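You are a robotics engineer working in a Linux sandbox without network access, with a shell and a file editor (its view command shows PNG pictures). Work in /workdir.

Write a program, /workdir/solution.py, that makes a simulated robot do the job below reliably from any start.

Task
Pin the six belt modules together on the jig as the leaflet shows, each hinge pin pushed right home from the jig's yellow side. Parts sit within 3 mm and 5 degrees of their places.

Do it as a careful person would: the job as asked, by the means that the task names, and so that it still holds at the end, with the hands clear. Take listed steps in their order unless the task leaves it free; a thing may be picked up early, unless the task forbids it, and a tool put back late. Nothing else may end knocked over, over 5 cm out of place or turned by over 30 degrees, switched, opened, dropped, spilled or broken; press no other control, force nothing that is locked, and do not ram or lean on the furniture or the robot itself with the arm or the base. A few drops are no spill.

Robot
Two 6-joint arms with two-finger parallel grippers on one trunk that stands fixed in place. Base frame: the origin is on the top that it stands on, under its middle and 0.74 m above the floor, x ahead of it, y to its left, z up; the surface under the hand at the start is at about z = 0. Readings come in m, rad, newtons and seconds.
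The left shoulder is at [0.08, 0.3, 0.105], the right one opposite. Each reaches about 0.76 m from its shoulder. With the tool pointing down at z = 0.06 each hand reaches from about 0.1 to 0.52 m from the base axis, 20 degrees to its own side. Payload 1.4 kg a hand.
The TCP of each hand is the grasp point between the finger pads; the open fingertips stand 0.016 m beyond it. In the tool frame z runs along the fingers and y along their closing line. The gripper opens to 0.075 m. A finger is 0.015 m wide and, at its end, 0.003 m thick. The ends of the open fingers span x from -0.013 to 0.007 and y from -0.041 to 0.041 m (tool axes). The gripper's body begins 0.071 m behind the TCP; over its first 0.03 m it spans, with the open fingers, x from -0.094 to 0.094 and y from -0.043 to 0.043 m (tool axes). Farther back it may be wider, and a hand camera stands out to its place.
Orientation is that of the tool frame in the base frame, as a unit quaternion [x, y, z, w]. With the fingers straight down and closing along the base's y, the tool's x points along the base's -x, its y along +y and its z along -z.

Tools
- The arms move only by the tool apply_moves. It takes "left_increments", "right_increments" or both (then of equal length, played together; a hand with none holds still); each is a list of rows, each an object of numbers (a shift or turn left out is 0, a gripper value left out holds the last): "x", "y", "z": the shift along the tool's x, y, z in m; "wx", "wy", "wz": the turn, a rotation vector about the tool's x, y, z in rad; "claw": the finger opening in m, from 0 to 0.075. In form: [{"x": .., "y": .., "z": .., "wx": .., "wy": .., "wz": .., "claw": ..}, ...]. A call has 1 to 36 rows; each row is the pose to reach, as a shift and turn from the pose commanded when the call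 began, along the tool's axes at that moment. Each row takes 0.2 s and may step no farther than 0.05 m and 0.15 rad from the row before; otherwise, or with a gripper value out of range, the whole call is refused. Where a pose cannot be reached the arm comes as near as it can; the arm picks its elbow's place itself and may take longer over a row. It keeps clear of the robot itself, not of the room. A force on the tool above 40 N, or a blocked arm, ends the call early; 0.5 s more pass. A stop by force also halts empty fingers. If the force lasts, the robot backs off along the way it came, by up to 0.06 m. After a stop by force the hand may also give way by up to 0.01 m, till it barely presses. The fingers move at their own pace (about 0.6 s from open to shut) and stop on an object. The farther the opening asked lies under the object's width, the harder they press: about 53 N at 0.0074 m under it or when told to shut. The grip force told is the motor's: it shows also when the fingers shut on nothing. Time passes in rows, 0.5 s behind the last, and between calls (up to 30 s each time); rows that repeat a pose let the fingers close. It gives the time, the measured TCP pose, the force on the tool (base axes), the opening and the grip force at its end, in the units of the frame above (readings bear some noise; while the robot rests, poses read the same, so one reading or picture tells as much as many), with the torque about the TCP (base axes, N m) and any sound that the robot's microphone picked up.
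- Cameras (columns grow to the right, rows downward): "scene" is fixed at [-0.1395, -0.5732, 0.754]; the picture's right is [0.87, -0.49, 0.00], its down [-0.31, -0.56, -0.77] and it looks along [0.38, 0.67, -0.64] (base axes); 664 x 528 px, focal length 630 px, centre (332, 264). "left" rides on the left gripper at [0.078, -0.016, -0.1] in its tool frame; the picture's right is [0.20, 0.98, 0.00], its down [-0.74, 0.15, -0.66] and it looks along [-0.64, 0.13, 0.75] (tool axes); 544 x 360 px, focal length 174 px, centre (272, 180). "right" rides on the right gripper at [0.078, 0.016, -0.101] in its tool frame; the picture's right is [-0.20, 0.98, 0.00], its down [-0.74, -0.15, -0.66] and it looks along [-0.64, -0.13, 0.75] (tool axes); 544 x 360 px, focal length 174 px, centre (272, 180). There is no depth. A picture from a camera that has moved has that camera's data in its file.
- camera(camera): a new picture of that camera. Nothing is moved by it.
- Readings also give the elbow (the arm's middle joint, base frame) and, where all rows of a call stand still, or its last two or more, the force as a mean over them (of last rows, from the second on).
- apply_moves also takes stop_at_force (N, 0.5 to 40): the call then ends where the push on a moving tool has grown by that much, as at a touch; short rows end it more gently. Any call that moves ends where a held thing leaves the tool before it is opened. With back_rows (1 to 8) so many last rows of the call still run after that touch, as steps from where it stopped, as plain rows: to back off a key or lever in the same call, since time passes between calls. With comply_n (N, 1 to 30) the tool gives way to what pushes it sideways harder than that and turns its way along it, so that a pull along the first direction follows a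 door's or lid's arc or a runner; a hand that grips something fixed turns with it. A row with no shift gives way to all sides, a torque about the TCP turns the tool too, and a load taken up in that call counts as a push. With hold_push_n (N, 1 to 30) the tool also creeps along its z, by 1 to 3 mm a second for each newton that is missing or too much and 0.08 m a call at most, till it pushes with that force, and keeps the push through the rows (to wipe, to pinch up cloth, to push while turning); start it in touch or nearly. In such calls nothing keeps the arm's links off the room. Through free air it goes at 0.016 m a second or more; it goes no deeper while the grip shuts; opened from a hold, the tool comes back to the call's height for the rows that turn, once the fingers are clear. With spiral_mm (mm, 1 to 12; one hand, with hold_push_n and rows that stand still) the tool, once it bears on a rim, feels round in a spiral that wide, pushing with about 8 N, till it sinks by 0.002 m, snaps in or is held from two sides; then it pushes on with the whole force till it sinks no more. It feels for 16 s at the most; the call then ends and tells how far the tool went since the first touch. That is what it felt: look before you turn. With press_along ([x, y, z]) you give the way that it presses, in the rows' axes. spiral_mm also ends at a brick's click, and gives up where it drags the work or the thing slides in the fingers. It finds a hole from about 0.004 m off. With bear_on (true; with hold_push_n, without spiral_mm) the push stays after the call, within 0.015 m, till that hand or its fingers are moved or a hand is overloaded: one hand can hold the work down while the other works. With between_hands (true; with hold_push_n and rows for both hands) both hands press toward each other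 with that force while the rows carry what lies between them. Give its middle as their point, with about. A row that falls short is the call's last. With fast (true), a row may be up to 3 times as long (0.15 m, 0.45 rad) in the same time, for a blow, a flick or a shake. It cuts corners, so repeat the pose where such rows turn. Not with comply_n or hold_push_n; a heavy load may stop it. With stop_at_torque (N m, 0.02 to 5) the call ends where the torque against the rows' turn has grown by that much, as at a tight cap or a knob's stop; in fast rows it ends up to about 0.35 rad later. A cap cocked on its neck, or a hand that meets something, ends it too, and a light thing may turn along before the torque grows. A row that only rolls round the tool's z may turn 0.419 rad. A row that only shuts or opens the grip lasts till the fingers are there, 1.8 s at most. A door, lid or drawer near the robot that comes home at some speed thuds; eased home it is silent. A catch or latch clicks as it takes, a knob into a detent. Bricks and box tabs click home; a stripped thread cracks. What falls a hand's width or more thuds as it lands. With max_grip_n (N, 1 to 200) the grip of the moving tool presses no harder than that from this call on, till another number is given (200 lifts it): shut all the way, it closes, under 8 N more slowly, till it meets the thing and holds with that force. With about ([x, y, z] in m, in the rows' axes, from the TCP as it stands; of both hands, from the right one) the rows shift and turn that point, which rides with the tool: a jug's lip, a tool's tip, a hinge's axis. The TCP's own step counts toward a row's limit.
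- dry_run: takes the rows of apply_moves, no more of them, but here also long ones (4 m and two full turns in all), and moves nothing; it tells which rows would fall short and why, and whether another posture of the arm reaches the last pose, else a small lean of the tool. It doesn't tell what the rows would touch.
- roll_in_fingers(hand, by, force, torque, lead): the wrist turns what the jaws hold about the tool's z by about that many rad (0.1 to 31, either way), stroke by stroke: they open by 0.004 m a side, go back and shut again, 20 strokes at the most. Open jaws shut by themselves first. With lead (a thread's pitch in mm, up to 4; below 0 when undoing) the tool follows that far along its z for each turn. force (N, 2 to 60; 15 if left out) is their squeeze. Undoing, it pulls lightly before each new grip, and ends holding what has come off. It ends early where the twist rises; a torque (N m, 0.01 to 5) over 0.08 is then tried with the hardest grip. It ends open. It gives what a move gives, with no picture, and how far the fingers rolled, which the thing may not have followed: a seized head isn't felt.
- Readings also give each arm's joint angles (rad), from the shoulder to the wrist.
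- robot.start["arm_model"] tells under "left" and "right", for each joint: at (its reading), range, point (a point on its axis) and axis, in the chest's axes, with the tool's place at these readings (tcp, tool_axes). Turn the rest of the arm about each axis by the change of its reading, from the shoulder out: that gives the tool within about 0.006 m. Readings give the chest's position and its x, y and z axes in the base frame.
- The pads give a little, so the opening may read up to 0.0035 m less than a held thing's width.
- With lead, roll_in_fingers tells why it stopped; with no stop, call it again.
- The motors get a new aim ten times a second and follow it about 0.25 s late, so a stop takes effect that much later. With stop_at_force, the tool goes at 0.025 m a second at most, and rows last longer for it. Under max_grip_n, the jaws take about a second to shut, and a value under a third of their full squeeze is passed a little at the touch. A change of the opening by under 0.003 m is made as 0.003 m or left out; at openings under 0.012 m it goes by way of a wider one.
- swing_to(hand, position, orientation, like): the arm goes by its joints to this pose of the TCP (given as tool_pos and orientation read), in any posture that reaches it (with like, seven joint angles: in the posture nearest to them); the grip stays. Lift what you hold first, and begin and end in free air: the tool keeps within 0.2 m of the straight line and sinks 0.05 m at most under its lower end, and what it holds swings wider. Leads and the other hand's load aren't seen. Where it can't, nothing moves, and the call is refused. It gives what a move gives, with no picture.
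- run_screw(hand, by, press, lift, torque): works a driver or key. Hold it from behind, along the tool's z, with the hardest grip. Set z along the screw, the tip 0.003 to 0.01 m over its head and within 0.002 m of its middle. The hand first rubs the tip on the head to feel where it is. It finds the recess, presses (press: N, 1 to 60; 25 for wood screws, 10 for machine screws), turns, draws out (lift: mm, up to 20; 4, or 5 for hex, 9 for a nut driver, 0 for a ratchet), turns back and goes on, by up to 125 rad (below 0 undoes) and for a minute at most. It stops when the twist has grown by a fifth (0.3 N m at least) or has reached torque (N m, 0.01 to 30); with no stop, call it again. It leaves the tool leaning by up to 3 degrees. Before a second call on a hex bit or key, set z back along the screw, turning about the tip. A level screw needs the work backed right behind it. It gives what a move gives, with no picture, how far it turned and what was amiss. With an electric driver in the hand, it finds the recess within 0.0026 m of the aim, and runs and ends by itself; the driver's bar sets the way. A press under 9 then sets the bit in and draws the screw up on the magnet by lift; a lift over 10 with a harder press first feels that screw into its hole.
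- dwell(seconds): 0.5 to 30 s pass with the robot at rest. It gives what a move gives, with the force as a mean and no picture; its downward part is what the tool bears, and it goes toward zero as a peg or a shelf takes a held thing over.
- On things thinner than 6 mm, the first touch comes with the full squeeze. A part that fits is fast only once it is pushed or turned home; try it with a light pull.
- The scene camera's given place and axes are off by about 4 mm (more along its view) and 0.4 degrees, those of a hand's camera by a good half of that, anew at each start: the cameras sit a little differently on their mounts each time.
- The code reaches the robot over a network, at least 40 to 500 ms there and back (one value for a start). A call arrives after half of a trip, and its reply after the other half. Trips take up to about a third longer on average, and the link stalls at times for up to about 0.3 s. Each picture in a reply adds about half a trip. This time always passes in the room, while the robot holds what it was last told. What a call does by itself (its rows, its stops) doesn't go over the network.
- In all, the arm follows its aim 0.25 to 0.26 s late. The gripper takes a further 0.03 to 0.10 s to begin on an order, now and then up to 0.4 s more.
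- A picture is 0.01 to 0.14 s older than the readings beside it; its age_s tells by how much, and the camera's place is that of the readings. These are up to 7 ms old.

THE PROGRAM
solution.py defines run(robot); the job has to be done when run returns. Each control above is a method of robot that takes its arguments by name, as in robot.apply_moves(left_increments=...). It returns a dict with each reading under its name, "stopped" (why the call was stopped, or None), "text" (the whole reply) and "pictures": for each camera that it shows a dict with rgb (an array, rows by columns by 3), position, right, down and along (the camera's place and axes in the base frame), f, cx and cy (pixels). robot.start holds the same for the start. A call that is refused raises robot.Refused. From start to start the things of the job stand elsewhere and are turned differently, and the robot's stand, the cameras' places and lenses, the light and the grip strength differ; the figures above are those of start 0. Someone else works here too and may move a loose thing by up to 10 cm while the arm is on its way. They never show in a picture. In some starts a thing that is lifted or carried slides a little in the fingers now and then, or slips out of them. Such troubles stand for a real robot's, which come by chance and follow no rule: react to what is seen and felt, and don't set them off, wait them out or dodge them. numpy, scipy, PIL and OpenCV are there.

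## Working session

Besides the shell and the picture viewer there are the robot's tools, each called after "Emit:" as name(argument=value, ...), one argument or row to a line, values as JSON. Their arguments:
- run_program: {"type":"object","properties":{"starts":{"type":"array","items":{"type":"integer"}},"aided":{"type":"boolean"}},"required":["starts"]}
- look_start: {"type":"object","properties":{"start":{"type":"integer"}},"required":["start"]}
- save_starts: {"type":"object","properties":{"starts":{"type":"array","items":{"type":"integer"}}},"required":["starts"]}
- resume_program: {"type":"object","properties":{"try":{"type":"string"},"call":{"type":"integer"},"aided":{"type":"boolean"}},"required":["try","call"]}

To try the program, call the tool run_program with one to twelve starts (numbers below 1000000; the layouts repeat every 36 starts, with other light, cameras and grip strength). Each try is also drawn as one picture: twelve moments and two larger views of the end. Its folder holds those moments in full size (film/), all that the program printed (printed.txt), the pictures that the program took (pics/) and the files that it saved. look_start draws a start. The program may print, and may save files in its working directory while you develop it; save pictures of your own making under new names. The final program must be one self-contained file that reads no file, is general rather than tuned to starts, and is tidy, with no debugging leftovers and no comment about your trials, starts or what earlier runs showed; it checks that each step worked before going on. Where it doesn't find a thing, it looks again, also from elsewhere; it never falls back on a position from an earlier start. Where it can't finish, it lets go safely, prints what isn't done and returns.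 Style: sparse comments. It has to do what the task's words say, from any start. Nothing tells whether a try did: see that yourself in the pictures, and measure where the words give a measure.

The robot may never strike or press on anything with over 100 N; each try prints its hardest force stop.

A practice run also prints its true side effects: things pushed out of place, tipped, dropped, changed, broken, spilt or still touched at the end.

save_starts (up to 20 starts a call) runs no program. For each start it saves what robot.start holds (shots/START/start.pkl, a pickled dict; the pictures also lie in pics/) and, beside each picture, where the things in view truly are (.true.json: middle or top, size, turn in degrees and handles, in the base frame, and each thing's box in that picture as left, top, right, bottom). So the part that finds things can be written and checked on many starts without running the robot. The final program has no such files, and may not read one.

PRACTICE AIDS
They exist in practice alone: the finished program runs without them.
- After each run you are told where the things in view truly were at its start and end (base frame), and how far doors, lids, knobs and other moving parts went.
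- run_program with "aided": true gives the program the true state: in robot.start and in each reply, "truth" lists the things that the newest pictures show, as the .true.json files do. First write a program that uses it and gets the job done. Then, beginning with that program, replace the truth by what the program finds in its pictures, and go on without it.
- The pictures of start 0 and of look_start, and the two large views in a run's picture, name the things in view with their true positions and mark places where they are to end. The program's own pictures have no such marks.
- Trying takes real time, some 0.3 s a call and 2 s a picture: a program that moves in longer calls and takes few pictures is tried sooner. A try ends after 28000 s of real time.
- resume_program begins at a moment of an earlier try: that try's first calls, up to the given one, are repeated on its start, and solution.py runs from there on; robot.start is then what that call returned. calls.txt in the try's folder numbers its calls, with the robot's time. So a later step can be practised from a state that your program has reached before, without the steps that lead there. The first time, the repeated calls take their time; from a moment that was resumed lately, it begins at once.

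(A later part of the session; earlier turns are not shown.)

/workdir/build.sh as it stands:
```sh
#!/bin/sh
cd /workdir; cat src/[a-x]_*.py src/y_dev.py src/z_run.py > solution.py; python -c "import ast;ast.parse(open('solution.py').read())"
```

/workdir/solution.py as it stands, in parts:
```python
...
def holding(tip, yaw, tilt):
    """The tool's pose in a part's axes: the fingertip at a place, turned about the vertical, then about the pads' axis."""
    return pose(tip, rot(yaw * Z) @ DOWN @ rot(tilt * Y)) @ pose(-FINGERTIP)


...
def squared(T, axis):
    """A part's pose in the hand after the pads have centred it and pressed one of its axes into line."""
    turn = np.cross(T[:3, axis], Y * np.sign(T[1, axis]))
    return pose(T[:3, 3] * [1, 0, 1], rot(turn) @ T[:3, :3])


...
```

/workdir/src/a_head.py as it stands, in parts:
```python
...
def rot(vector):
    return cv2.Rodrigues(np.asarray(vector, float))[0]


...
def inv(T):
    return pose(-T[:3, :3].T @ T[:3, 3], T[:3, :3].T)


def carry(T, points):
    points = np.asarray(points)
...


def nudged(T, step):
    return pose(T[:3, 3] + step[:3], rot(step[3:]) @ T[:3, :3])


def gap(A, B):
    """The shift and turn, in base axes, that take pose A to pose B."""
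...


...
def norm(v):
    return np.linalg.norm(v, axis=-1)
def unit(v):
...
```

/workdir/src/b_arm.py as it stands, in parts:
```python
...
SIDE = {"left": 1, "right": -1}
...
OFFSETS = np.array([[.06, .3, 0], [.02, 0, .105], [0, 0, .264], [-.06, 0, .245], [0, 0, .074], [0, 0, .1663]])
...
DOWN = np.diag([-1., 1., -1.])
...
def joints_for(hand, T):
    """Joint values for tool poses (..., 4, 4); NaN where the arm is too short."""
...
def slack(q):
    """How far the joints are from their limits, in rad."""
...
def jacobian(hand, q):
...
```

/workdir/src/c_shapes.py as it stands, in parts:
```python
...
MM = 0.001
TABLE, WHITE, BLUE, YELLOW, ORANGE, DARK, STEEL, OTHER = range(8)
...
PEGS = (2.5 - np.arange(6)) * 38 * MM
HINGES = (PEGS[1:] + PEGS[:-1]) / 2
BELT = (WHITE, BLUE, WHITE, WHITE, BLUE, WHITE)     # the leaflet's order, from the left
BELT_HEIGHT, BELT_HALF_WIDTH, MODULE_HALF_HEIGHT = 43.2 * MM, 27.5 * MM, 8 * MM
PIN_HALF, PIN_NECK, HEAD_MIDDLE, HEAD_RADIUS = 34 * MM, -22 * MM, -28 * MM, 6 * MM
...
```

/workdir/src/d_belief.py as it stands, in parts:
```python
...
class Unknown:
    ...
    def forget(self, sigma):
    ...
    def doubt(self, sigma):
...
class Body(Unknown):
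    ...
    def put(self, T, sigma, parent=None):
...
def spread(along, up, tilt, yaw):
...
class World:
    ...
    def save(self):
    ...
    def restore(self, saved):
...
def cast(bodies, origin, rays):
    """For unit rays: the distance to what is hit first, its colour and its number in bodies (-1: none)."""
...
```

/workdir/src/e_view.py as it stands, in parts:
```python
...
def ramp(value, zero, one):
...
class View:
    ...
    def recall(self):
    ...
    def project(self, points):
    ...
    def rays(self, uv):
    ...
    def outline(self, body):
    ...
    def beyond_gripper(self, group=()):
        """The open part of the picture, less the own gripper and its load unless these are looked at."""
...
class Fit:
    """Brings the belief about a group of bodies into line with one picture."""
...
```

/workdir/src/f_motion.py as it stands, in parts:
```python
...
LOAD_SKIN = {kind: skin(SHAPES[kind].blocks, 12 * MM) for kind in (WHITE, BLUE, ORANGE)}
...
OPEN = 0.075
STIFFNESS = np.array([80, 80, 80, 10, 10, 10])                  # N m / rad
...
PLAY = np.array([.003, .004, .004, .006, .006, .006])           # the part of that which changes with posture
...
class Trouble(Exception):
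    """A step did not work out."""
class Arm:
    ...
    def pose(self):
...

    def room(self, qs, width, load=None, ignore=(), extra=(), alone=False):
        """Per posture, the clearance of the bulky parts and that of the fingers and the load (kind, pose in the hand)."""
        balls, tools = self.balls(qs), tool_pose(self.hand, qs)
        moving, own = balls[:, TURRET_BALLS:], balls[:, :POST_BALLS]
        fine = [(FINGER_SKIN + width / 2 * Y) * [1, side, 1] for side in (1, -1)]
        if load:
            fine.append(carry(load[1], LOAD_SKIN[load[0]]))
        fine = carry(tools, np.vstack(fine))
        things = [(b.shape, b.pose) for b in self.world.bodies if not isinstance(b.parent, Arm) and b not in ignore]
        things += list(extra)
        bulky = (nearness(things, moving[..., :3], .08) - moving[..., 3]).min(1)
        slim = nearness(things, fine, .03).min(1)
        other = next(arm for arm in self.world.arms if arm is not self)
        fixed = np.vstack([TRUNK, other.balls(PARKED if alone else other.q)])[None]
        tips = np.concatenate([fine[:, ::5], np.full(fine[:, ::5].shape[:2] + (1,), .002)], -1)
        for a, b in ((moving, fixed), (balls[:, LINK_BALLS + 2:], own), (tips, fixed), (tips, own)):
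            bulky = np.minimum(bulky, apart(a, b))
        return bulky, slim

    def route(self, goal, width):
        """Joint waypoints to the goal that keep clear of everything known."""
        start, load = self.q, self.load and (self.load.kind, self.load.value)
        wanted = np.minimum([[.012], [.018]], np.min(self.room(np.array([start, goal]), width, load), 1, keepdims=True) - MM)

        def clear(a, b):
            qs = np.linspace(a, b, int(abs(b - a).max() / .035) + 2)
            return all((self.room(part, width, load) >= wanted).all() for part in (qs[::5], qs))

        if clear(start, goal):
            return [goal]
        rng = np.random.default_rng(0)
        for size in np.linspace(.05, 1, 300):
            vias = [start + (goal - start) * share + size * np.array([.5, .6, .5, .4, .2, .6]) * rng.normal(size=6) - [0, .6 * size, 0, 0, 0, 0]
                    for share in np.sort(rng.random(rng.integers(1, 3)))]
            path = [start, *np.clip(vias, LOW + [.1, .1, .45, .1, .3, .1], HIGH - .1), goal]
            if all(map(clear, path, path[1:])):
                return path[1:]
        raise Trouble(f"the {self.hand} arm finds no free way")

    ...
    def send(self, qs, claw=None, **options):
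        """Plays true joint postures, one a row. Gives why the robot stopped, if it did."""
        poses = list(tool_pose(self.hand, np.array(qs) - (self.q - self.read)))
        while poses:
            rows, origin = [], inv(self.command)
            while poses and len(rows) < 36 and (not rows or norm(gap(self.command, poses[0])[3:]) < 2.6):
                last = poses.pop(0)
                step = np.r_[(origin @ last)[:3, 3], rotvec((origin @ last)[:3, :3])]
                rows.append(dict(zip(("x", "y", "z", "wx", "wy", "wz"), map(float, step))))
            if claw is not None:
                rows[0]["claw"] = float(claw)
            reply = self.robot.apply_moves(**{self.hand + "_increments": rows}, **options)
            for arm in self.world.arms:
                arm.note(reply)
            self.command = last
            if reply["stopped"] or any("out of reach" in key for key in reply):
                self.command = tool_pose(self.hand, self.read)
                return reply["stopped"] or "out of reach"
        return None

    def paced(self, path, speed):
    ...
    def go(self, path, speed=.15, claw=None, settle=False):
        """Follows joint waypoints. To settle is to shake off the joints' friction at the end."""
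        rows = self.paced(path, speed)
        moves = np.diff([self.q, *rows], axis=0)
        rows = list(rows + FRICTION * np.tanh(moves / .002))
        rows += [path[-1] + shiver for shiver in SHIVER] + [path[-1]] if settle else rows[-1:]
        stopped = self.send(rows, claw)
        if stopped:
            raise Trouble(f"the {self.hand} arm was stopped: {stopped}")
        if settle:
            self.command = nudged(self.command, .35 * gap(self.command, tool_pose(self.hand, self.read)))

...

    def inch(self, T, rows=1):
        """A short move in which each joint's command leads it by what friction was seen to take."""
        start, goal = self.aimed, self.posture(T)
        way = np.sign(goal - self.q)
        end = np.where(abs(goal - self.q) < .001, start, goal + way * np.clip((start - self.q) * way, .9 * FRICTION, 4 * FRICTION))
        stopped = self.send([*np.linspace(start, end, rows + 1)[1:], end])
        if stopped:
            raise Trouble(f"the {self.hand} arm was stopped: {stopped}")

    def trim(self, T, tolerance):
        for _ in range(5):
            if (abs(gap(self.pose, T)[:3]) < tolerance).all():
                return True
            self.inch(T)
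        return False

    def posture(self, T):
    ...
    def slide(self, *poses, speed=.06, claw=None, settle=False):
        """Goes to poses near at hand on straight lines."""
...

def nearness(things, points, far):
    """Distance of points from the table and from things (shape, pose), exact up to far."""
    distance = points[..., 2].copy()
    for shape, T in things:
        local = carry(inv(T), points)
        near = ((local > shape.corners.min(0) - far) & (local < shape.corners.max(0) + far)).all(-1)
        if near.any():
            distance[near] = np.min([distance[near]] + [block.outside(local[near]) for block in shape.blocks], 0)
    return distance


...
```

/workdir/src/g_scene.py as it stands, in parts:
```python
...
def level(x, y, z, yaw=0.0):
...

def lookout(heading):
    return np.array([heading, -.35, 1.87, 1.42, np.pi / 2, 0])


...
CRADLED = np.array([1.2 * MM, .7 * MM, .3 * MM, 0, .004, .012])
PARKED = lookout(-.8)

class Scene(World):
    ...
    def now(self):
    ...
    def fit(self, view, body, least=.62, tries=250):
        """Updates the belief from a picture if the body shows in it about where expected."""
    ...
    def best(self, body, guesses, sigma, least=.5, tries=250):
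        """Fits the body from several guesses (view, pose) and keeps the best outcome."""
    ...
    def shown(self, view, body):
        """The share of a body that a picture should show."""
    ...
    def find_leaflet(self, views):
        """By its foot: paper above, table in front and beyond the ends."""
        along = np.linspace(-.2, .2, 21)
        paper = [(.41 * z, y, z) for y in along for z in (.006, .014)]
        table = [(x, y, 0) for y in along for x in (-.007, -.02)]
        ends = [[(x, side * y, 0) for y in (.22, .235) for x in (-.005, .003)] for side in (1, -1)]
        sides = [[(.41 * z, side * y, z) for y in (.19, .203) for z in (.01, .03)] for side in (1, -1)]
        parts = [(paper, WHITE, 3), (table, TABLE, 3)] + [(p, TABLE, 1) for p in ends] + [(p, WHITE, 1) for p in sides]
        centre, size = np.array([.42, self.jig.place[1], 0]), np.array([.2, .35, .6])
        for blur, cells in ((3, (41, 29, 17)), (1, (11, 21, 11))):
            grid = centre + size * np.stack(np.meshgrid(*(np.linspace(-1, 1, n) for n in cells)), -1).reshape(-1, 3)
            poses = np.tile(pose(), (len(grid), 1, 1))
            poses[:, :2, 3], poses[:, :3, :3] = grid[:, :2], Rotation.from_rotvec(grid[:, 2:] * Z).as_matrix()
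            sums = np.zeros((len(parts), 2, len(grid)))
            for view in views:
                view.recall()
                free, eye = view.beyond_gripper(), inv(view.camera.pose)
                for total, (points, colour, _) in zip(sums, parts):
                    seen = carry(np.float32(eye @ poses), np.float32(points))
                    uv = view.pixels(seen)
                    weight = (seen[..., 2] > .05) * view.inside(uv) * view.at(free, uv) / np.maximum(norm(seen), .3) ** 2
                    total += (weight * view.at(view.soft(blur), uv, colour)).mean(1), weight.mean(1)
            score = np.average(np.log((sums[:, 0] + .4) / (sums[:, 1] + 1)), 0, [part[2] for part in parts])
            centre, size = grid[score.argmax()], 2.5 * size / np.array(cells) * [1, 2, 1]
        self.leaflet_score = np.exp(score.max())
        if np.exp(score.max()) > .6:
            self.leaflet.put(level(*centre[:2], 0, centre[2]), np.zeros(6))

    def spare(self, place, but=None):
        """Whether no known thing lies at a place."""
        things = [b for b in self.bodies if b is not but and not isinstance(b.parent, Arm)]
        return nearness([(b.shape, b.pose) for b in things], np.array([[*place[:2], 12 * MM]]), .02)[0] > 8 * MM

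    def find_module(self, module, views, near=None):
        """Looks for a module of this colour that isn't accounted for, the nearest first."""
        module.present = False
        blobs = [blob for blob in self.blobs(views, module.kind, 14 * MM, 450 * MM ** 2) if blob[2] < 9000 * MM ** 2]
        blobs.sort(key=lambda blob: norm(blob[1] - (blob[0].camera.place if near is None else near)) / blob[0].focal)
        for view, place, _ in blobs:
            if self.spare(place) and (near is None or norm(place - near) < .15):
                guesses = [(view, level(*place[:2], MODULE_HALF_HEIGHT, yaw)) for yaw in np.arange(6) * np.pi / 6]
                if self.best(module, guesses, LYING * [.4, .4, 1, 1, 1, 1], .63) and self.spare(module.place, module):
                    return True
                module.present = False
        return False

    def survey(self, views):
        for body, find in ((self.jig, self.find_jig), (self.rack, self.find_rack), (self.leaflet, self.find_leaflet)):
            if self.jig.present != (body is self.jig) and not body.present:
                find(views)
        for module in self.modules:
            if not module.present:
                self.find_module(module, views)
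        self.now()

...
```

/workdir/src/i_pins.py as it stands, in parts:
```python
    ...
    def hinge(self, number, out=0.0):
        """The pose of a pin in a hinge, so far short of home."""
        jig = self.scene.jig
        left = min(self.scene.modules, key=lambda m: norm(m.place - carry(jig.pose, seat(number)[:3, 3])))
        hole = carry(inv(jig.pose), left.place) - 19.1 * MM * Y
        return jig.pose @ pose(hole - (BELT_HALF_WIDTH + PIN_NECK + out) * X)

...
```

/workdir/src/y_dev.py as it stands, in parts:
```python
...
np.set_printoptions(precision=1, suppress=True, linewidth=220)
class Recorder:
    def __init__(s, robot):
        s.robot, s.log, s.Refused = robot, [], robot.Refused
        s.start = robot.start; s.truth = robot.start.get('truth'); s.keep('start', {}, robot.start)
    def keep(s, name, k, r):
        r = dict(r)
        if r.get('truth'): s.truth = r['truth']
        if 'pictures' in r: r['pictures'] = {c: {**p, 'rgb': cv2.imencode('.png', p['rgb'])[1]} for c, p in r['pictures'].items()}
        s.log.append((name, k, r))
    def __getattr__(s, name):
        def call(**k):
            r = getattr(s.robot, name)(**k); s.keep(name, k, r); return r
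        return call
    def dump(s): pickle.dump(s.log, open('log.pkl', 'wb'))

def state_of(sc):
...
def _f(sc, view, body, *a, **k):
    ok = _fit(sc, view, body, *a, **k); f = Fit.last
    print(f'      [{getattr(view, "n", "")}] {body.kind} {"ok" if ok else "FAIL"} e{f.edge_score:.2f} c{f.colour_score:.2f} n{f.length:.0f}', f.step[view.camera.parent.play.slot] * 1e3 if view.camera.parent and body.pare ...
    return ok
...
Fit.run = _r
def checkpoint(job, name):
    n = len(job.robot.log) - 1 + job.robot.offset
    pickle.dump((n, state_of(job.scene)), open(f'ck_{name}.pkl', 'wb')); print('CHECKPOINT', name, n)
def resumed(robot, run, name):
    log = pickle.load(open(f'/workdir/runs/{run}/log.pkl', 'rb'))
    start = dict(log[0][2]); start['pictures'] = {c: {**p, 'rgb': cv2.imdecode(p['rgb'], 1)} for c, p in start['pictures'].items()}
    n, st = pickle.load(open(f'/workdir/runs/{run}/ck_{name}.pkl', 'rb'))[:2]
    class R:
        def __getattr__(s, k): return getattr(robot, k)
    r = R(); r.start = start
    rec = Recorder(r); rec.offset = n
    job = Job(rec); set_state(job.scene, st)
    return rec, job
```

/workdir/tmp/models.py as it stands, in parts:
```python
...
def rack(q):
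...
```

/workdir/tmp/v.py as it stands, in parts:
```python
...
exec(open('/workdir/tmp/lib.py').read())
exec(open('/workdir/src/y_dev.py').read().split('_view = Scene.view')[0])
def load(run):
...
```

```bash
cd /workdir && rm src/i_pins.py && python - <<'EOF'
p='src/f_motion.py'; s=open(p).read()
s=s.replace("def room(self, qs, width, load=None, ignore=(), extra=(), alone=False):","def room(self, qs, width, load=None, ignore=(), floor=0.0, alone=False):")
s=s.replace("        things += list(extra)\n","")
s=s.replace("slim = nearness(things, fine, .03).min(1)","slim = np.minimum(nearness(things, fine, .03), fine[..., 2] - floor).min(1)")
s=s.replace("self.room(np.array([start, goal]), width, load), 1","self.room(np.array([start, goal]), width, load, floor=.03), 1")
s=s.replace("(self.room(part, width, load) >= wanted)","(self.room(part, width, load, floor=.03) >= wanted)")
s=s.replace('''        """Plays true joint postures, one a row. Gives why the robot stopped, if it did."""''','''        """Plays true joint postures, one a row."""''')
s=s.replace('''                return reply["stopped"] or "out of reach"
        return None
''','''                raise Trouble(f"the {self.hand} arm was stopped: {reply['stopped'] or 'out of reach'}")
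''')
s=s.replace('''        stopped = self.send(rows, claw)
        if stopped:
            raise Trouble(f"the {self.hand} arm was stopped: {stopped}")
''','''        self.send(rows, claw)
''')
s=s.replace('''        stopped = self.send([*np.linspace(start, end, rows + 1)[1:], end])
        if stopped:
            raise Trouble(f"the {self.hand} arm was stopped: {stopped}")
''','''        self.send([end, end])
''')
s=s.replace("def inch(self, T, rows=1):","def inch(self, T):")
s=s.replace('''    def trim(self, T, tolerance):
        for _ in range(5):
            if (abs(gap(self.pose, T)[:3]) < tolerance).all():
                return True
            self.inch(T)
        return False
''','''    def trim(self, T, tolerance, tries=4):
        """Corrects until the tool is near enough, and gives the miss that is left."""
        for _ in range(tries):
            if (abs(gap(self.pose, T)[:3]) > tolerance).any():
                self.inch(T)
        return gap(self.pose, T)[:3]

    def grip(self, opening):
        self.send([self.q if opening else self.aimed] * 4, opening)

    def press(self, T, force):
        """Leans on something at this pose: the joints are sent as far beyond it as the force will bend them."""
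        q = self.posture(T)
        bend = jacobian(self.hand, q)[:3].T @ force / STIFFNESS
        rise = np.linspace(0, 1, int(norm(force) / 1.5) + 3)[1:]
        self.send([q + share * bend for share in (*rise, 1, *rise[::-1], 0)])
        self.play.doubt(PLAY)
''')
open(p,'w').write(s)

p='src/g_scene.py'; s=open(p).read()
s=s.replace("        self.leaflet_score = np.exp(score.max())\n","")
s=s[:s.index("    def survey(self, views):")]+'''    def find_pin(self, pin, views, near=None):
        """Looks for a pin that lies loose."""
        pin.present = False
        blobs = [blob for blob in self.blobs(views, ORANGE, HEAD_RADIUS, 50 * MM ** 2) if not self.explained(*blob[:2])]
        blobs.sort(key=lambda blob: norm(blob[1] - blob[0].camera.place) / blob[0].focal)
        for view, place, _ in blobs:
            guesses = [(view, pose(place, rot(yaw * Z) @ rot(PIN_SLOPE * Y)) @ pose(-HEAD_MIDDLE * X)) for yaw in np.arange(24) * np.pi / 12]
            if self.best(pin, guesses, [2 * MM, 4 * MM, .3 * MM, 0, .003, .12], .6):
                return True
        return False

    def explained(self, view, place):
        """Whether a known pin's head shows at this place in a picture."""
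        view.recall()
        sight = unit(place - view.camera.place)
        heads = [carry(pin.pose, HEAD_MIDDLE * X) for pin in self.pins if pin.present]
        return any(norm(np.cross(head - view.camera.place, sight)) < 12 * MM for head in heads)

    def matches(self, view, body):
        """How well the picture bears out a part's colour where it should show; None if too little of it should."""
        v, u = np.nonzero(cv2.erode(view.outline(body), np.ones((3, 3))) & view.beyond_gripper([body]))
        bodies = self.bodies
        _, colour, owner = cast(bodies, view.camera.place, view.rays(np.c_[u, v]))
        own = (owner == bodies.index(body)) & (colour == body.kind)
        return view.maps[body.kind][v[own], u[own]].mean() if own.sum() > 20 else None

    @property
    def lost(self):
        return [body for body in (self.jig, self.rack, *self.modules, *self.pins) if not body.present]

    def survey(self, views):
        for body, find in ((self.jig, self.find_jig), (self.rack, self.find_rack), (self.leaflet, self.find_leaflet)):
            if self.jig.present != (body is self.jig) and not body.present:
                find(views)
        for parts, find in ((self.modules, self.find_module), (self.pins, self.find_pin)):
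            for part in parts:
                if not part.present and self.rack.present:
                    find(part, views)
        self.now()

    def look_around(self, headings, reach=0.0):
        views = []
        for arm in self.arms:
            arm.go(arm.route(lookout(np.clip(arm.q[0], -1, 1)), OPEN), .25, None if arm.load else OPEN)
        for arm in self.arms:
            for heading in headings:
                arm.go(arm.route(lookout(heading, reach), OPEN), .25)
                views.append(self.view(arm))
                Fit(views[-1], arm.fingers).run()
            arm.go(arm.route(PARKED, OPEN), .25)
        self.survey(views + [self.view()])
'''
s=s.replace('''def lookout(heading):
    return np.array([heading, -.35, 1.87, 1.42, np.pi / 2, 0])
''','''def lookout(heading, reach=0.0):
    return np.array([heading, -.35 + reach, 1.87 - 1.6 * reach, 1.42 + .2 * reach, np.pi / 2, 0])
''')
s=s.replace("PARKED = lookout(-.8)","PIN_SLOPE = .068\nPARKED = lookout(-1.)")
open(p,'w').write(s)
EOF
cat > src/h_job.py <<'EOF'


# ---------------------------------------------------------------- ways to hold and to push

FINGERTIP = 14.5 * MM * Z
MODULE_OPENING, PIN_OPENING = 71 * MM, 24 * MM
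ABOVE = 18 * MM                     # at this height over its seat a module clears its neighbours
ENTRY = PIN_HALF - PIN_NECK         # how far a pin is from home when its tip meets the belt
SEATED = np.array([.4 * MM, .4 * MM, .1 * MM, .003, .003, .012])
HINGED = np.array([2 * MM, .5 * MM, .4 * MM, 0, .01, .015])


def degrees(first, last, step):
    return np.radians(np.arange(first, last + 1, step))


def turned(vector):
    return pose(R=rot(vector))


def holding(tip, yaw, tilt=0.0):
    """The tool's pose in a part's axes: the fingertip at a place, turned about the vertical, then about the pads' axis."""
    return pose(tip, rot(yaw * Z) @ DOWN @ rot(tilt * Y)) @ pose(-FINGERTIP)


def raised(T, height):
    return pose(height * Z) @ T


def drawn(T, distance):
    return T @ pose(-distance * Z)


def hover(T):
    return drawn(raised(T, ABOVE), 40 * MM)


def seat(number):
    return pose([0, PEGS[number], BELT_HEIGHT])


def squared(T, axis):
    """A part's pose in the hand after the pads have centred it and pressed one of its axes into line."""
    turn = np.cross(T[:3, axis], Y * np.sign(T[1, axis]))
    return pose(T[:3, 3] * [1, 0, 1], rot(turn) @ T[:3, :3])


def pusher(yaw, half, slope, lean, roll):
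    """Shut fingers behind a pin's head, by the half width and the slope of their leading side."""
    slant = max(slope - lean, 0)
    edge = pose([-PIN_HALF - 8 * MM * np.tan(slant), 0, -2 * MM], rot(-lean * Y))
    return turned(roll * X) @ edge @ holding(-half * X, yaw), 4 * slant ** 2 + .3 * (lean ** 2 + roll ** 2)


def table_of(choices):
    return tuple(map(np.array, zip(*choices)))


MODULE_GRIPS = table_of((holding([0, 0, -2.5 * MM], yaw, tilt), 2 * tilt ** 2 + abs(np.cos(yaw)))
                        for yaw in degrees(0, 270, 90) for tilt in degrees(-48, 48, 6))
PIN_GRIPS = table_of((holding([-30 * MM, 0, -4.5 * MM], yaw, tilt), tilt ** 2)
                     for yaw in (0, np.pi) for tilt in degrees(-40, 40, 8))
ROLLS = table_of((turned(roll * X), roll ** 2) for roll in degrees(-60, 60, 10))
PUSHERS = table_of(pusher(yaw, half * MM, slope, lean, roll) for lean in degrees(-30, 40, 10) for roll in degrees(-60, 60, 15)
                   for yaw, half, slope in ((0, 5.8, .73), (np.pi / 2, 2.7, .17), (np.pi, 6, 0), (-np.pi / 2, 2.7, .17)))
OUTLOOKS = table_of((turned(yaw * Z) @ pose(R=DOWN @ rot(tilt * Y)) @ pose([-.02, 0, -.12]), tilt ** 2)
                    for yaw in degrees(0, 330, 30) for tilt in degrees(-40, 40, 20))


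def cheapest(costs):
    return costs.min(), np.unravel_index(costs.argmin(), costs.shape)


# ---------------------------------------------------------------- the job

class Job:
    def __init__(self, robot):
        self.scene = Scene(robot)
        self.arms, self.jig, self.rack = self.scene.arms, self.scene.jig, self.scene.rack

    def costs(self, stations, ignore=()):
        """Per arm, how awkward it is to pass all stations (tool poses, opening); infinite if it cannot be done."""
        shape, table = stations[0][0].shape[:-2], []
        for arm in self.arms:
            qs = np.array([joints_for(arm.hand, tools.reshape(-1, 4, 4)) for tools, _ in stations])
            spare = np.minimum(slack(qs - arm.bias.value), np.nan_to_num(qs[..., 2]) - .36).min(0)
            good = spare > .025
            bulky, slim = np.ones((2, len(good)))
            for q, (_, width) in zip(qs, stations):
                if good.any():
                    bulky[good], slim[good] = np.minimum(arm.room(q[good], width, ignore=ignore, alone=True), [bulky[good], slim[good]])
                    good &= (bulky > 3 * MM) & (slim > .3 * MM)
            cost = 2 * ramp(spare, .15, 0) ** 2 + 3 * ramp(bulky, .03, 0) ** 2 + ramp(slim, 3 * MM, 0) ** 2
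            table.append(np.where(good, cost, np.inf).reshape(shape))
        return np.array(table)

    def travel(self, arm, T, claw=None):
        for other in self.arms:
            if other is not arm and norm(other.q - PARKED) > .25:
                other.go(other.route(PARKED, other.width), .25)
        arm.travel(T, claw)

    def look(self, arm, *needed):
        """Takes a picture and fits the load, the fixtures in view and the bodies that have to be seen."""
        scene = self.scene
        view = self.view = scene.view(arm)
        if arm.load:
            self.check_load(arm, view)
        for body in dict.fromkeys((self.jig, self.rack, *needed)):
            if (body in needed or scene.shown(view, body) > .3) and not scene.fit(view, body) and body in needed:
                arm.play.doubt(2 * PLAY)
                if not scene.fit(view, body, tries=1000):
                    body.present = body in (self.jig, self.rack)
                    raise Trouble("something is not where it was")
        return view

    def check_load(self, arm, view):
        """Follows a part that has slid between the pads."""
        scene, load = self.scene, arm.load
        if arm.width < 3 * MM:
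            raise Trouble("a part slipped out of the fingers")
        least = .4 if load.kind == ORANGE else .55
        marks = np.array([HEAD_MIDDLE * X, PIN_NECK * X]) if load.kind == ORANGE else load.shape.corners
        saved, before = scene.save(), view.project(carry(load.pose, marks))
        across = abs(load.value[1, :3])
        load.doubt(np.r_[4 * MM * (1 - across), .15 * across])
        found = scene.fit(view, load, least, 800)
        slid = norm(view.project(carry(load.pose, marks)) - before).mean()
        log('   load', found, round(slid, 2))
        if not found or slid < 1.2:
            scene.restore(saved)
            if not scene.fit(view, load, least, 0):
                raise Trouble("a part is not in the fingers as it was")

    def aim(self, arm, target, body, tolerance, turn=.012, point=np.zeros(3)):
        """Brings a point of the tool to where it is at a pose that depends on what is seen."""
        for _ in range(6):
            arm.slide(target(), settle=True)
            self.look(arm, body)
            miss = gap(arm.pose @ pose(point), target() @ pose(point))
            log('   miss', miss * 1e3)
            if (abs(miss[:3]) < tolerance).all() and norm(miss[3:]) < turn:
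                return

    def observe(self, place):
        """A hand's picture of a place from close by."""
        tools = pose(place) @ OUTLOOKS[0]
        costs = self.costs([(tools, OPEN)]) + OUTLOOKS[1]
        for cost, arm in zip(costs, self.arms):
            cost += .2 * np.nan_to_num(norm(joints_for(arm.hand, tools) - arm.q))
        cost, (a, k) = cheapest(costs)
        if np.isinf(cost):
            raise Trouble("no hand can look there")
        self.travel(self.arms[a], tools[k], OPEN)
        return self.look(self.arms[a])

    def on_jig(self, parts, y):
        return next((p for p in parts if p.present and p.parent is self.jig and abs(p.value[1, 3] - y) < .015), None)

    def take_hold(self, arm, part, axis, width, sigma):
        before = arm.pose
        arm.grip(0.0)
        log('   width', arm.width)
        if abs(arm.width - width) > 2.5 * MM:
            part.present = False
            raise Trouble("the fingers did not close on the part")
        part.put(squared(inv(nudged(before, gap(before, arm.pose) / 2)) @ part.pose, axis), sigma, arm)

    # -- modules

    def module_costs(self, module, T, grips):
        tools = T @ grips
        return self.costs([(tools, 54 * MM), (tools, MODULE_OPENING), (hover(tools), MODULE_OPENING)], [module])

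    def clearings(self, module):
        """Free places on the table among the things of the job, the nearest to the jig first."""
        ys = [body.place[1] for body in self.scene.bodies]
        spots = np.array([(x, y, 12 * MM) for x in np.arange(.15, .42, .05) for y in np.arange(min(ys), max(ys), .05)])
        spots = spots[self.scene.elbow_room(spots, module) > .06]
        return spots[np.argsort(norm(spots - self.jig.place) - np.minimum(norm(spots - BASES[:, None]).min(0), .25))][:8]

    def plan_module(self, module, goals, regrip):
        """The best (cost, arm, grip, goal): to a seat, or else to a place on the table from which one can be reached."""
        grips, taking = MODULE_GRIPS
        if module.parent in self.arms:
            grips, taking = inv(module.value)[None], np.where([[arm is module.parent] for arm in self.arms], 0, np.inf)
        else:
            taking = taking + self.module_costs(module, module.pose, grips)
        totals = np.array([taking + self.module_costs(module, goal, grips) for goal in goals])
        if regrip and np.isfinite(taking).any():
            seating = np.min([self.module_costs(module, goal, MODULE_GRIPS[0]) for goal in goals], 0) + MODULE_GRIPS[1]
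            goals = [level(*spot[:2], MODULE_HALF_HEIGHT, yaw) for spot in self.clearings(module) for yaw in degrees(0, 300, 60)]
            totals = np.array([taking + self.module_costs(module, goal, grips)
                               + np.min(seating + self.module_costs(module, goal, MODULE_GRIPS[0])) for goal in goals])
        cost, (n, a, k) = cheapest(totals)
        return cost, module, self.arms[a], grips[k], goals[n]

    def take_module(self, arm, module, grip):
        module.doubt(spread(2 * MM, 0, 0, .02))
        self.travel(arm, hover(module.pose @ grip), MODULE_OPENING)
        self.look(arm, module)
        self.aim(arm, lambda: raised(module.pose @ grip, ABOVE), module, 3 * MM, .04)
        arm.slide(module.pose @ grip)
        if norm(arm.trim(module.pose @ grip, 1.5 * MM, 2)) > 5 * MM:
            module.present = False
            raise Trouble("the fingers met something beside a module")
        axis = abs(grip[:2, 1]).argmax()
        self.take_hold(arm, module, axis, 53.5 * MM, np.r_[1.5 * MM - 1.1 * MM * np.eye(3)[axis], .006 + .024 * np.eye(3)[axis]])
        arm.slide(raised(arm.pose, ABOVE), hover(arm.pose))
        self.look(arm)

    def release(self, arm, module, T, sigma, parent=None):
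        here = arm.pose
        module.put(T, sigma, parent)
        arm.grip(68 * MM)
        arm.slide(raised(here, ABOVE), hover(here))

    def set_down(self, arm, module, goal):
        self.travel(arm, hover(goal @ inv(module.value)))
        self.look(arm)
        arm.slide(raised(goal @ inv(module.value), ABOVE), raised(goal @ inv(module.value), -MM))
        self.release(arm, module, goal, spread(4 * MM, .1 * MM, .001, .05))

    def seat_module(self, arm, module, number, flip):
        def target(height, aside=0.0):
            return self.jig.pose @ pose([aside, 0, height]) @ seat(number) @ flip @ inv(module.value)

        self.travel(arm, hover(target(0)))
        self.look(arm, self.jig)
        for aside in np.array([0, 0, .8, -.8]) * MM:
            self.aim(arm, lambda: target(ABOVE, aside), self.jig, np.array([.45, .7, 1.2]) * MM)
            for height, allowed in ((10 * MM, 3 * MM), (-1.5 * MM, 2.5 * MM)):
                arm.slide(target(height, aside), speed=.02)
                short = -arm.trim(target(height, aside), [1, 1, allowed], 2)[2]
                log('   seat', height, gap(arm.pose, target(height)) * 1e3)
                if short > allowed:
                    break
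            else:
                self.release(arm, module, seat(number), SEATED, self.jig)
                return self.check_seat(self.look(arm, self.jig), module, number)
            arm.slide(target(ABOVE, aside))
            self.look(arm, self.jig)
        raise Trouble("a module does not go down on its peg")

    def check_seat(self, view, module, number):
        saved = self.scene.save()
        module.doubt(spread(2 * MM, 3 * MM, .08, .05))
        found = self.scene.fit(view, module, .55, 600)
        off = gap(seat(number), module.value)
        log('   seated', found, off * 1e3)
        if not found or norm(off[:3]) > 2.5 * MM or norm(off[3:]) > .09:
            module.put(module.pose, spread(MM, MM, .03, .03))
            module.present = found
            raise Trouble("a module does not sit on its peg")
        self.scene.restore(saved)

    def place_module(self, number, failures):
        goals = [self.jig.pose @ seat(number) @ turned(yaw * Z) for yaw in (0, np.pi)]
        loose = [m for m in self.scene.modules if m.kind == BELT[number] and m.present and m.parent is not self.jig]
        loose = [m for m in loose if m.parent] or loose
        plans = [min((self.plan_module(m, goals, False) for m in loose), key=lambda plan: plan[0], default=(np.inf,))]
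        if plans[0][0] > 3 or (failures % 3 == 2 and loose and loose[0].parent):
            plans = plans[:plans[0][0] > 3] + [self.plan_module(m, goals, True) for m in loose]
        cost, *plan = min(plans, key=lambda plan: plan[0])
        if np.isinf(cost):
            raise Trouble("no hand can bring a module to its peg")
        module, arm, grip, goal = plan
        log('MODULE', number, arm.hand, round(cost, 2), module.place * 1e3, '->', goal[:3, 3] * 1e3, grip[:3, 2] * 100)
        if module.parent is None:
            self.take_module(arm, module, grip)
        if goal[2, 3] < BELT_HEIGHT / 2:
            self.set_down(arm, module, goal)
        else:
            self.seat_module(arm, module, number, turned(np.pi * Z * (goal is goals[1])))

    # -- pins

    def hinge(self, number, out=0.0):
        """The pose of a pin in a hinge, so far short of home."""
        mouth = carry(self.on_jig(self.scene.modules, PEGS[number]).value, [-BELT_HALF_WIDTH, HINGES[0] - PEGS[0], 0])
        return self.jig.pose @ pose(mouth - (PIN_NECK + out) * X)

    def out(self, pin, number):
        return -carry(inv(self.hinge(number)), pin.place)[0]

    def plan_pin(self, number):
        """The best (pin, arm, grip, roll in the hinge, how far from home to let go)."""
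        pins = [p for p in self.scene.pins if p.present and p.parent is not self.jig]
        held = [p for p in pins if p.parent in self.arms]
        if held:
            pins, grips = held, inv(held[0].value)[None]
            taking = np.where([arm is held[0].parent for arm in self.arms], 0, np.inf).reshape(1, 2, 1, 1)
            upright = turned(-np.arctan2(grips[0, 2, 1], grips[0, 1, 1] + 1e-9) % np.pi * X)
            grips = (upright if (upright @ grips)[0, 2, 2] < 0 else turned(np.pi * X) @ upright) @ grips
        else:
            grips = PIN_GRIPS[0]
            tools = ROLLS[0][::2, None] @ grips
            taking = np.array([self.costs([(p.pose @ tools, PIN_OPENING), (drawn(p.pose @ tools, 50 * MM), PIN_OPENING)], [p])
                               + 2 * ROLLS[1][::2, None] + PIN_GRIPS[1] for p in pins])
        if not pins:
            raise Trouble("no pin is to be seen")
        tools = ROLLS[0][:, None] @ grips
        front = self.hinge(number, ENTRY + 5 * MM) @ tools
        feeding = self.costs([(front, 12 * MM), (raised(front, ABOVE), 12 * MM)], held) + .5 * ROLLS[1][:, None]
        depths = np.array([20, 28, 36]) * MM
        feeding = np.array([np.maximum(feeding, self.costs([(end, 18 * MM), (drawn(end, 14 * MM), 18 * MM)], held)) + 15 * out
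                            for out in depths for end in [self.hinge(number, out) @ tools]])
        cost, (a, k) = cheapest(taking.min((0, 2)) + feeding.min((0, 2)))
        if np.isinf(cost):
            raise Trouble("no hand can bring a pin to this hinge")
        (p, r), (d, s) = cheapest(taking[:, a, :, k])[1], cheapest(feeding[:, a, :, k])[1]
        log('PIN', number, self.arms[a].hand, round(cost, 2), 'pin', pins[p].place * 1e3, 'grip', k, 'rolls', r * 20 - 60, s * 10 - 60, depths[d])
        return pins[p], self.arms[a], ROLLS[0][2 * r] @ grips[k], tools[s, k], depths[d]

    def take_pin(self, arm, pin, grip):
        def look():
            self.look(arm, pin.parent or pin)
            if (self.scene.matches(self.view, pin) or 1) < .5:
                pin.present = False
                raise Trouble("a pin is not where it was")

        self.travel(arm, drawn(pin.pose @ grip, 50 * MM), PIN_OPENING)
        look()
        self.aim(arm, lambda: drawn(pin.pose @ grip, 15 * MM), pin.parent or pin, 1.5 * MM, .02)
        arm.slide(pin.pose @ grip, speed=.03)
        arm.trim(pin.pose @ grip, .8 * MM)
        look()
        log('   at pin', gap(arm.pose, pin.pose @ grip) * 1e3)
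        self.take_hold(arm, pin, 1 + (abs(grip[2, 1]) > abs(grip[1, 1])), 10.5 * MM, np.zeros(6))

    def lift_pin(self, arm, pin):
        arm.slide(raised(arm.pose, ABOVE), hover(arm.pose))
        self.look(arm)

    def feed_pin(self, arm, pin, number, tool, depth):
        """Tool is the planned pose in the pin's axes; only its roll is kept."""
        def target(out, aside=np.zeros(3)):
            across = np.cross(inv(pin.value)[:3, 1] * [0, 1, 1], tool[:3, 1])[0], inv(pin.value)[1:3, 1] @ tool[1:3, 1]
            return pose(aside) @ self.hinge(number, out) @ turned(np.arctan2(*across) * X) @ inv(pin.value)

        def tip_miss(out):
            return gap(pin.pose @ pose(PIN_HALF * X), self.hinge(number, out) @ pose(PIN_HALF * X))[:3]

        self.travel(arm, raised(target(ENTRY + 5 * MM), ABOVE))
        self.look(arm, self.jig)
        for aside in np.array([(0, 0, 0), (0, 0, 0), (0, 0, 1.8), (0, 0, -1.8), (0, 1.6, 0), (0, -1.6, 0)]) * MM:
            self.aim(arm, lambda: target(ENTRY + 5 * MM, aside), self.jig, np.array([1.5, .7, .7]) * MM, .015, carry(pin.value, PIN_HALF * X))
            for out in np.arange(ENTRY + MM, depth - 2 * MM, -4 * MM):
                arm.inch(target(out, aside))
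                log('   fed', round(out * 1e3), tip_miss(out) * 1e3)
                if tip_miss(out)[0] > 4 * MM:
                    break
            self.look(arm, self.jig)
            log('   fed to', self.out(pin, number) * 1e3)
            if self.out(pin, number) < 40 * MM:
                here, out = arm.pose, self.out(pin, number)
                pin.put(inv(self.jig.pose) @ self.hinge(number, out), HINGED, self.jig)
                arm.grip(19 * MM)
                arm.slide(drawn(here, 14 * MM), raised(drawn(here, 14 * MM), 20 * MM))
                return self.check_pin(self.look(arm, self.jig), pin, number)
            arm.slide(target(ENTRY + 5 * MM, aside), speed=.03)
        raise Trouble("a pin does not find its hole")

    def check_pin(self, view, pin, number):
        """Measures how far a pin stands out of its hinge."""
        pin.doubt([3 * MM, 0, 0, 0, 0, 0])
        self.scene.fit(view, pin, .3, 400)
        match = self.scene.matches(view, pin)
        log('   pin out', self.out(pin, number) * 1e3, match, gap(self.hinge(number, self.out(pin, number)), pin.pose) * 1e3)
        if match is not None and match < .5:
            pin.present = False
            raise Trouble("a pin is not in its hinge")

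    def push_pin(self, pin, number, failures):
        start = self.out(pin, number) + 5 * MM
        home, behind = (self.hinge(number, out) @ PUSHERS[0] for out in (0, start))
        costs = self.costs([(home, 0), (behind, 0), (raised(behind, ABOVE), 0)], [pin]) + PUSHERS[1]
        for cost, arm in zip(costs, self.arms):
            cost += .05 * np.nan_to_num(norm(joints_for(arm.hand, behind) - arm.q))
        cost, (a, k) = cheapest(costs)
        if np.isinf(cost):
            raise Trouble("no hand can get behind a pin")
        arm, tool = self.arms[a], PUSHERS[0][k]
        log('PUSH', number, arm.hand, round(cost, 2), 'lean', k // 36 * 10 - 30, 'roll', k // 4 % 9 * 15 - 60, 'yaw', k % 4 * 90)
        self.travel(arm, raised(behind[k], ABOVE), 0.0)
        self.look(arm, self.jig)
        self.aim(arm, lambda: self.hinge(number, start) @ tool, self.jig, 1.2 * MM, .03)
        for out in np.linspace(start, 0, int(start / (4 * MM)) + 2)[1:]:
            arm.inch(self.hinge(number, out) @ tool)
        log('   pushed', gap(arm.pose, self.hinge(number) @ tool) * 1e3)
        arm.press(arm.pose, min(8 + 6 * failures, 25) * self.jig.pose[:3, 0])
        out = max(carry(inv(self.hinge(number)), (arm.pose @ inv(tool))[:3, 3])[0] * -1, 0)
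        pin.put(inv(self.jig.pose) @ self.hinge(number, out), HINGED, self.jig)
        back = self.hinge(number, out + 5 * MM) @ tool
        arm.slide(back, raised(back, ABOVE), raised(back, 2 * ABOVE))
        arm.grip(45 * MM)
        self.check_pin(self.look(arm, self.jig), pin, number)
        if self.out(pin, number) > HOME:
            raise Trouble("a pin does not go home")

    def pin_hinge(self, number, failures):
        pin = self.on_jig(self.scene.pins, HINGES[number])
        if pin is None:
            pin, arm, grip, tool, depth = self.plan_pin(number)
            if pin.parent is not arm:
                self.take_pin(arm, pin, grip)
                across = abs(pin.value[1, :3])
                pin.forget(np.r_[.8 * MM - .6 * MM * across, [0, 1, 1] * (.004 + .006 * across)])
                self.lift_pin(arm, pin)
            self.feed_pin(arm, pin, number, tool, depth)
        self.push_pin(pin, number, failures)

    # -- the whole

    def todo(self):
        """The open steps, in the leaflet's order."""
        steps = [(f"module {n + 1} is not on the jig", self.place_module, n)
                 for n, y in enumerate(PEGS) if not self.on_jig(self.scene.modules, y)]
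        for n in np.argsort([norm(carry(self.jig.pose, y * Y) - BASES).min() for y in HINGES]):
            pin = self.on_jig(self.scene.pins, HINGES[n])
            if pin is None or steps and steps[0][1] == self.place_module or self.out(pin, n) > HOME:
                steps.append((f"pin {n + 1} is not home", self.pin_hinge, n))
        return steps

    def recover(self):
        """Gets the hands out of the work and looks for whatever has gone astray."""
        for arm in self.arms:
            if arm.load and arm.width < 3 * MM:
                arm.load.put(arm.load.pose, np.zeros(6))
            if arm.pose[2, 3] < .09:
                if not arm.load and arm.width > 3 * MM:
                    arm.grip(min(arm.width + 10 * MM, OPEN))
                arm.slide(drawn(arm.pose, 10 * MM), raised(drawn(arm.pose, 10 * MM), 30 * MM))
        self.search()

    def search(self):
        scene = self.scene
        for part in scene.lost:
            if part.kind in LOAD_SKIN and part.place.any() and not part.present:
                scene.survey([self.observe(part.place * [1, 1, 0])])
        for headings, reach in (((1.25, .5, -.25, -1.), 0.0), ((1.6, .9, .1, -.6, -1.4), .3)):
            if scene.lost:
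                scene.look_around(headings, reach)

    def work(self):
        for arm in self.arms:
            arm.go([arm.q - [0, .15, 0, 0, 0, 0], lookout(arm.q[0])])
        self.search()
        if not (self.jig.present and self.rack.present):
            raise Trouble("the jig or the pin rack is not to be seen")
        failures = {}
        for _ in range(60):
            steps = [step for step in self.todo() if failures.get(step[0], 0) < 5]
            if not steps:
                break
            name, step, number = steps[0]
            checkpoint(self, name)
            try:
                step(number, failures.get(name, 0))
            except Trouble as why:
                log('TROUBLE', name, why)
                failures[name] = failures.get(name, 0) + 1
                self.recover()
        for arm in self.arms:
            arm.go(arm.route(PARKED, arm.width), .25)


HOME = 1.5 * MM
BASES = np.array([OFFSETS[0], OFFSETS[0] * [1, -1, 1]])
EOF
python - <<'EOF'
p='/workdir/src/g_scene.py'; s=open(p).read()
a=s.index("    def spare(self"); b=s.index("    def find_module(")
s=s[:a]+'''    def elbow_room(self, places, but=None):
        """How far places are from the nearest known thing."""
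        things = [(b.shape, b.pose) for b in self.bodies if b is not but and not isinstance(b.parent, Arm)]
        return nearness(things, places, .1, table=False)

    def spare(self, place, but=None):
        return self.elbow_room(np.array([[*place[:2], 12 * MM]]), but)[0] > 8 * MM

'''+s[b:]
open(p,'w').write(s)
p='/workdir/src/f_motion.py'; s=open(p).read()
s=s.replace('''def nearness(things, points, far):
    """Distance of points from the table and from things (shape, pose), exact up to far."""
    distance = points[..., 2].copy()
''','''def nearness(things, points, far, table=True):
    """Distance of points from the table and from things (shape, pose), exact up to far."""
    distance = points[..., 2].copy() if table else np.full(points.shape[:-1], far)
''')
open(p,'w').write(s)
p='/workdir/src/y_dev.py'; s=open(p).read()
s=s.replace("    print(f'      [{getattr","    log(f'      [{getattr")
a=s.index("def checkpoint("); b=s.index("def resumed(")
s=s[:a]+'''LOG = []
def log(*a):
    LOG.append(' '.join(map(str, a)))
def checkpoint(job, name):
    r = job.scene.robot; n = len(r.log) - 1 + r.offset
    pickle.dump((n, state_of(job.scene)), open(f'ck_{n}.pkl', 'wb')); log('CHECKPOINT', name, n)
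'''+s[b:]
s=s.replace("    def dump(s): pickle.dump(s.log, open('log.pkl', 'wb'))","    def dump(s): pickle.dump(s.log, open('log.pkl', 'wb')); open('log.txt', 'w').write('\\n'.join(LOG) + '\\n')")
s=s.replace("        s.log.append((name, k, r))","        s.log.append((name, k, r))\n        if r.get('stopped') or set(r) - USUAL: log('   !!', len(s.log) - 1 + s.offset, name, r.get('stopped'), {k: r[k] for k in set(r) - USUAL})")
s=s.replace("class Recorder:","""USUAL = {h + k for h in SIDE for k in ('_tool_pos', '_width', '_orientation', '_joint angles', '_finger_force', '_elbow', '_torque', '_wrist_force', '_mean force', " joints allow a turn about the tool's z of")} | {'chest position', 'chest axes', 'truth', 'text', 'pictures', 'stopped', 'arm_model', 'taken', 'clock'}
class Recorder:""")
open(p,'w').write(s)
EOF
cat > src/z_run.py <<'EOF'

RESUME = None
def run(robot):
    if RESUME: robot, job = resumed(robot, *RESUME)
    else: robot = Recorder(robot); job = Job(robot)
    try:
        if RESUME: job.start = lambda: None
        job.work()
        print('left:', [s[0] for s in job.todo()], [l for l in LOG if l.startswith('TROUBLE')])
    finally: robot.dump()
EOF
./build.sh
```

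```text
(no output)
```

Emit:
run_program(
  starts=[13],
)

```text
start 13: the program crashed; ended at 342 s after 162 calls; force stops 0; side effects: none; picture: runs/015_start13/film.png
truly, at the start (base frame, m): belt module middle [0.21, 0.149, 0.008], turned 53.0 degrees; flight module middle [0.304, 0.207, 0.022], turned 25.0 degrees; belt module middle [0.333, 0.11, 0.008], turned 117.0 degrees; belt module middle [0.164, 0.304, 0.008], turned 149.0 degrees; flight module middle [0.273, 0.398, 0.022], turned 51.0 degrees; belt module middle [0.376, 0.368, 0.008], turned -30.0 degrees; hinge pin middle [0.267, -0.253, 0.021], turned -90.0 degrees; hinge pin middle [0.267, -0.298, 0.021], turned -90.0 degrees; hinge pin middle [0.267, -0.339, 0.021], turned -90.0 degrees; hinge pin middle [0.267, -0.384, 0.021], turned -90.0 degrees; hinge pin middle [0.267, -0.425, 0.021], turned -90.0 degrees; leaflet middle [0.518, -0.022, 0.133], turned -86.0 degrees
truly, at the end (base frame, m): belt module middle [0.255, 0.045, 0.044], turned -90.0 degrees; flight module middle [0.255, 0.007, 0.058], turned -89.0 degrees; belt module middle [0.255, -0.031, 0.044], turned 90.0 degrees; belt module middle [0.164, 0.304, 0.008], turned 149.0 degrees; flight module middle [0.255, -0.107, 0.058], turned -90.0 degrees; belt module middle [0.255, -0.069, 0.044], turned -90.0 degrees; hinge pin middle [0.267, -0.253, 0.021], turned -90.0 degrees; hinge pin middle [0.267, -0.298, 0.021], turned -90.0 degrees; hinge pin middle [0.267, -0.339, 0.021], turned -90.0 degrees; hinge pin middle [0.267, -0.384, 0.021], turned -90.0 degrees; hinge pin middle [0.267, -0.425, 0.021], turned -90.0 degrees; leaflet middle [0.518, -0.022, 0.133], turned -86.0 degrees
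Traceback (most recent call last):
  File "solution.py", line 1659, in run
    job.work()
    ~~~~~~~~^^
  File "solution.py", line 1574, in work
    step(number, failures.get(name, 0))
    ~~~~^^^^^^^^^^^^^^^^^^^^^^^^^^^^^^^
  File "solution.py", line 1378, in place_module
    plans = plans[:plans[0][0] > 3] + [self.plan_module(m, goals, True) for m in loose]
            ~~~~~^^^^^^^^^^^^^^^^^^
TypeError: slice indices must be integers or None or have an __index__ method
```

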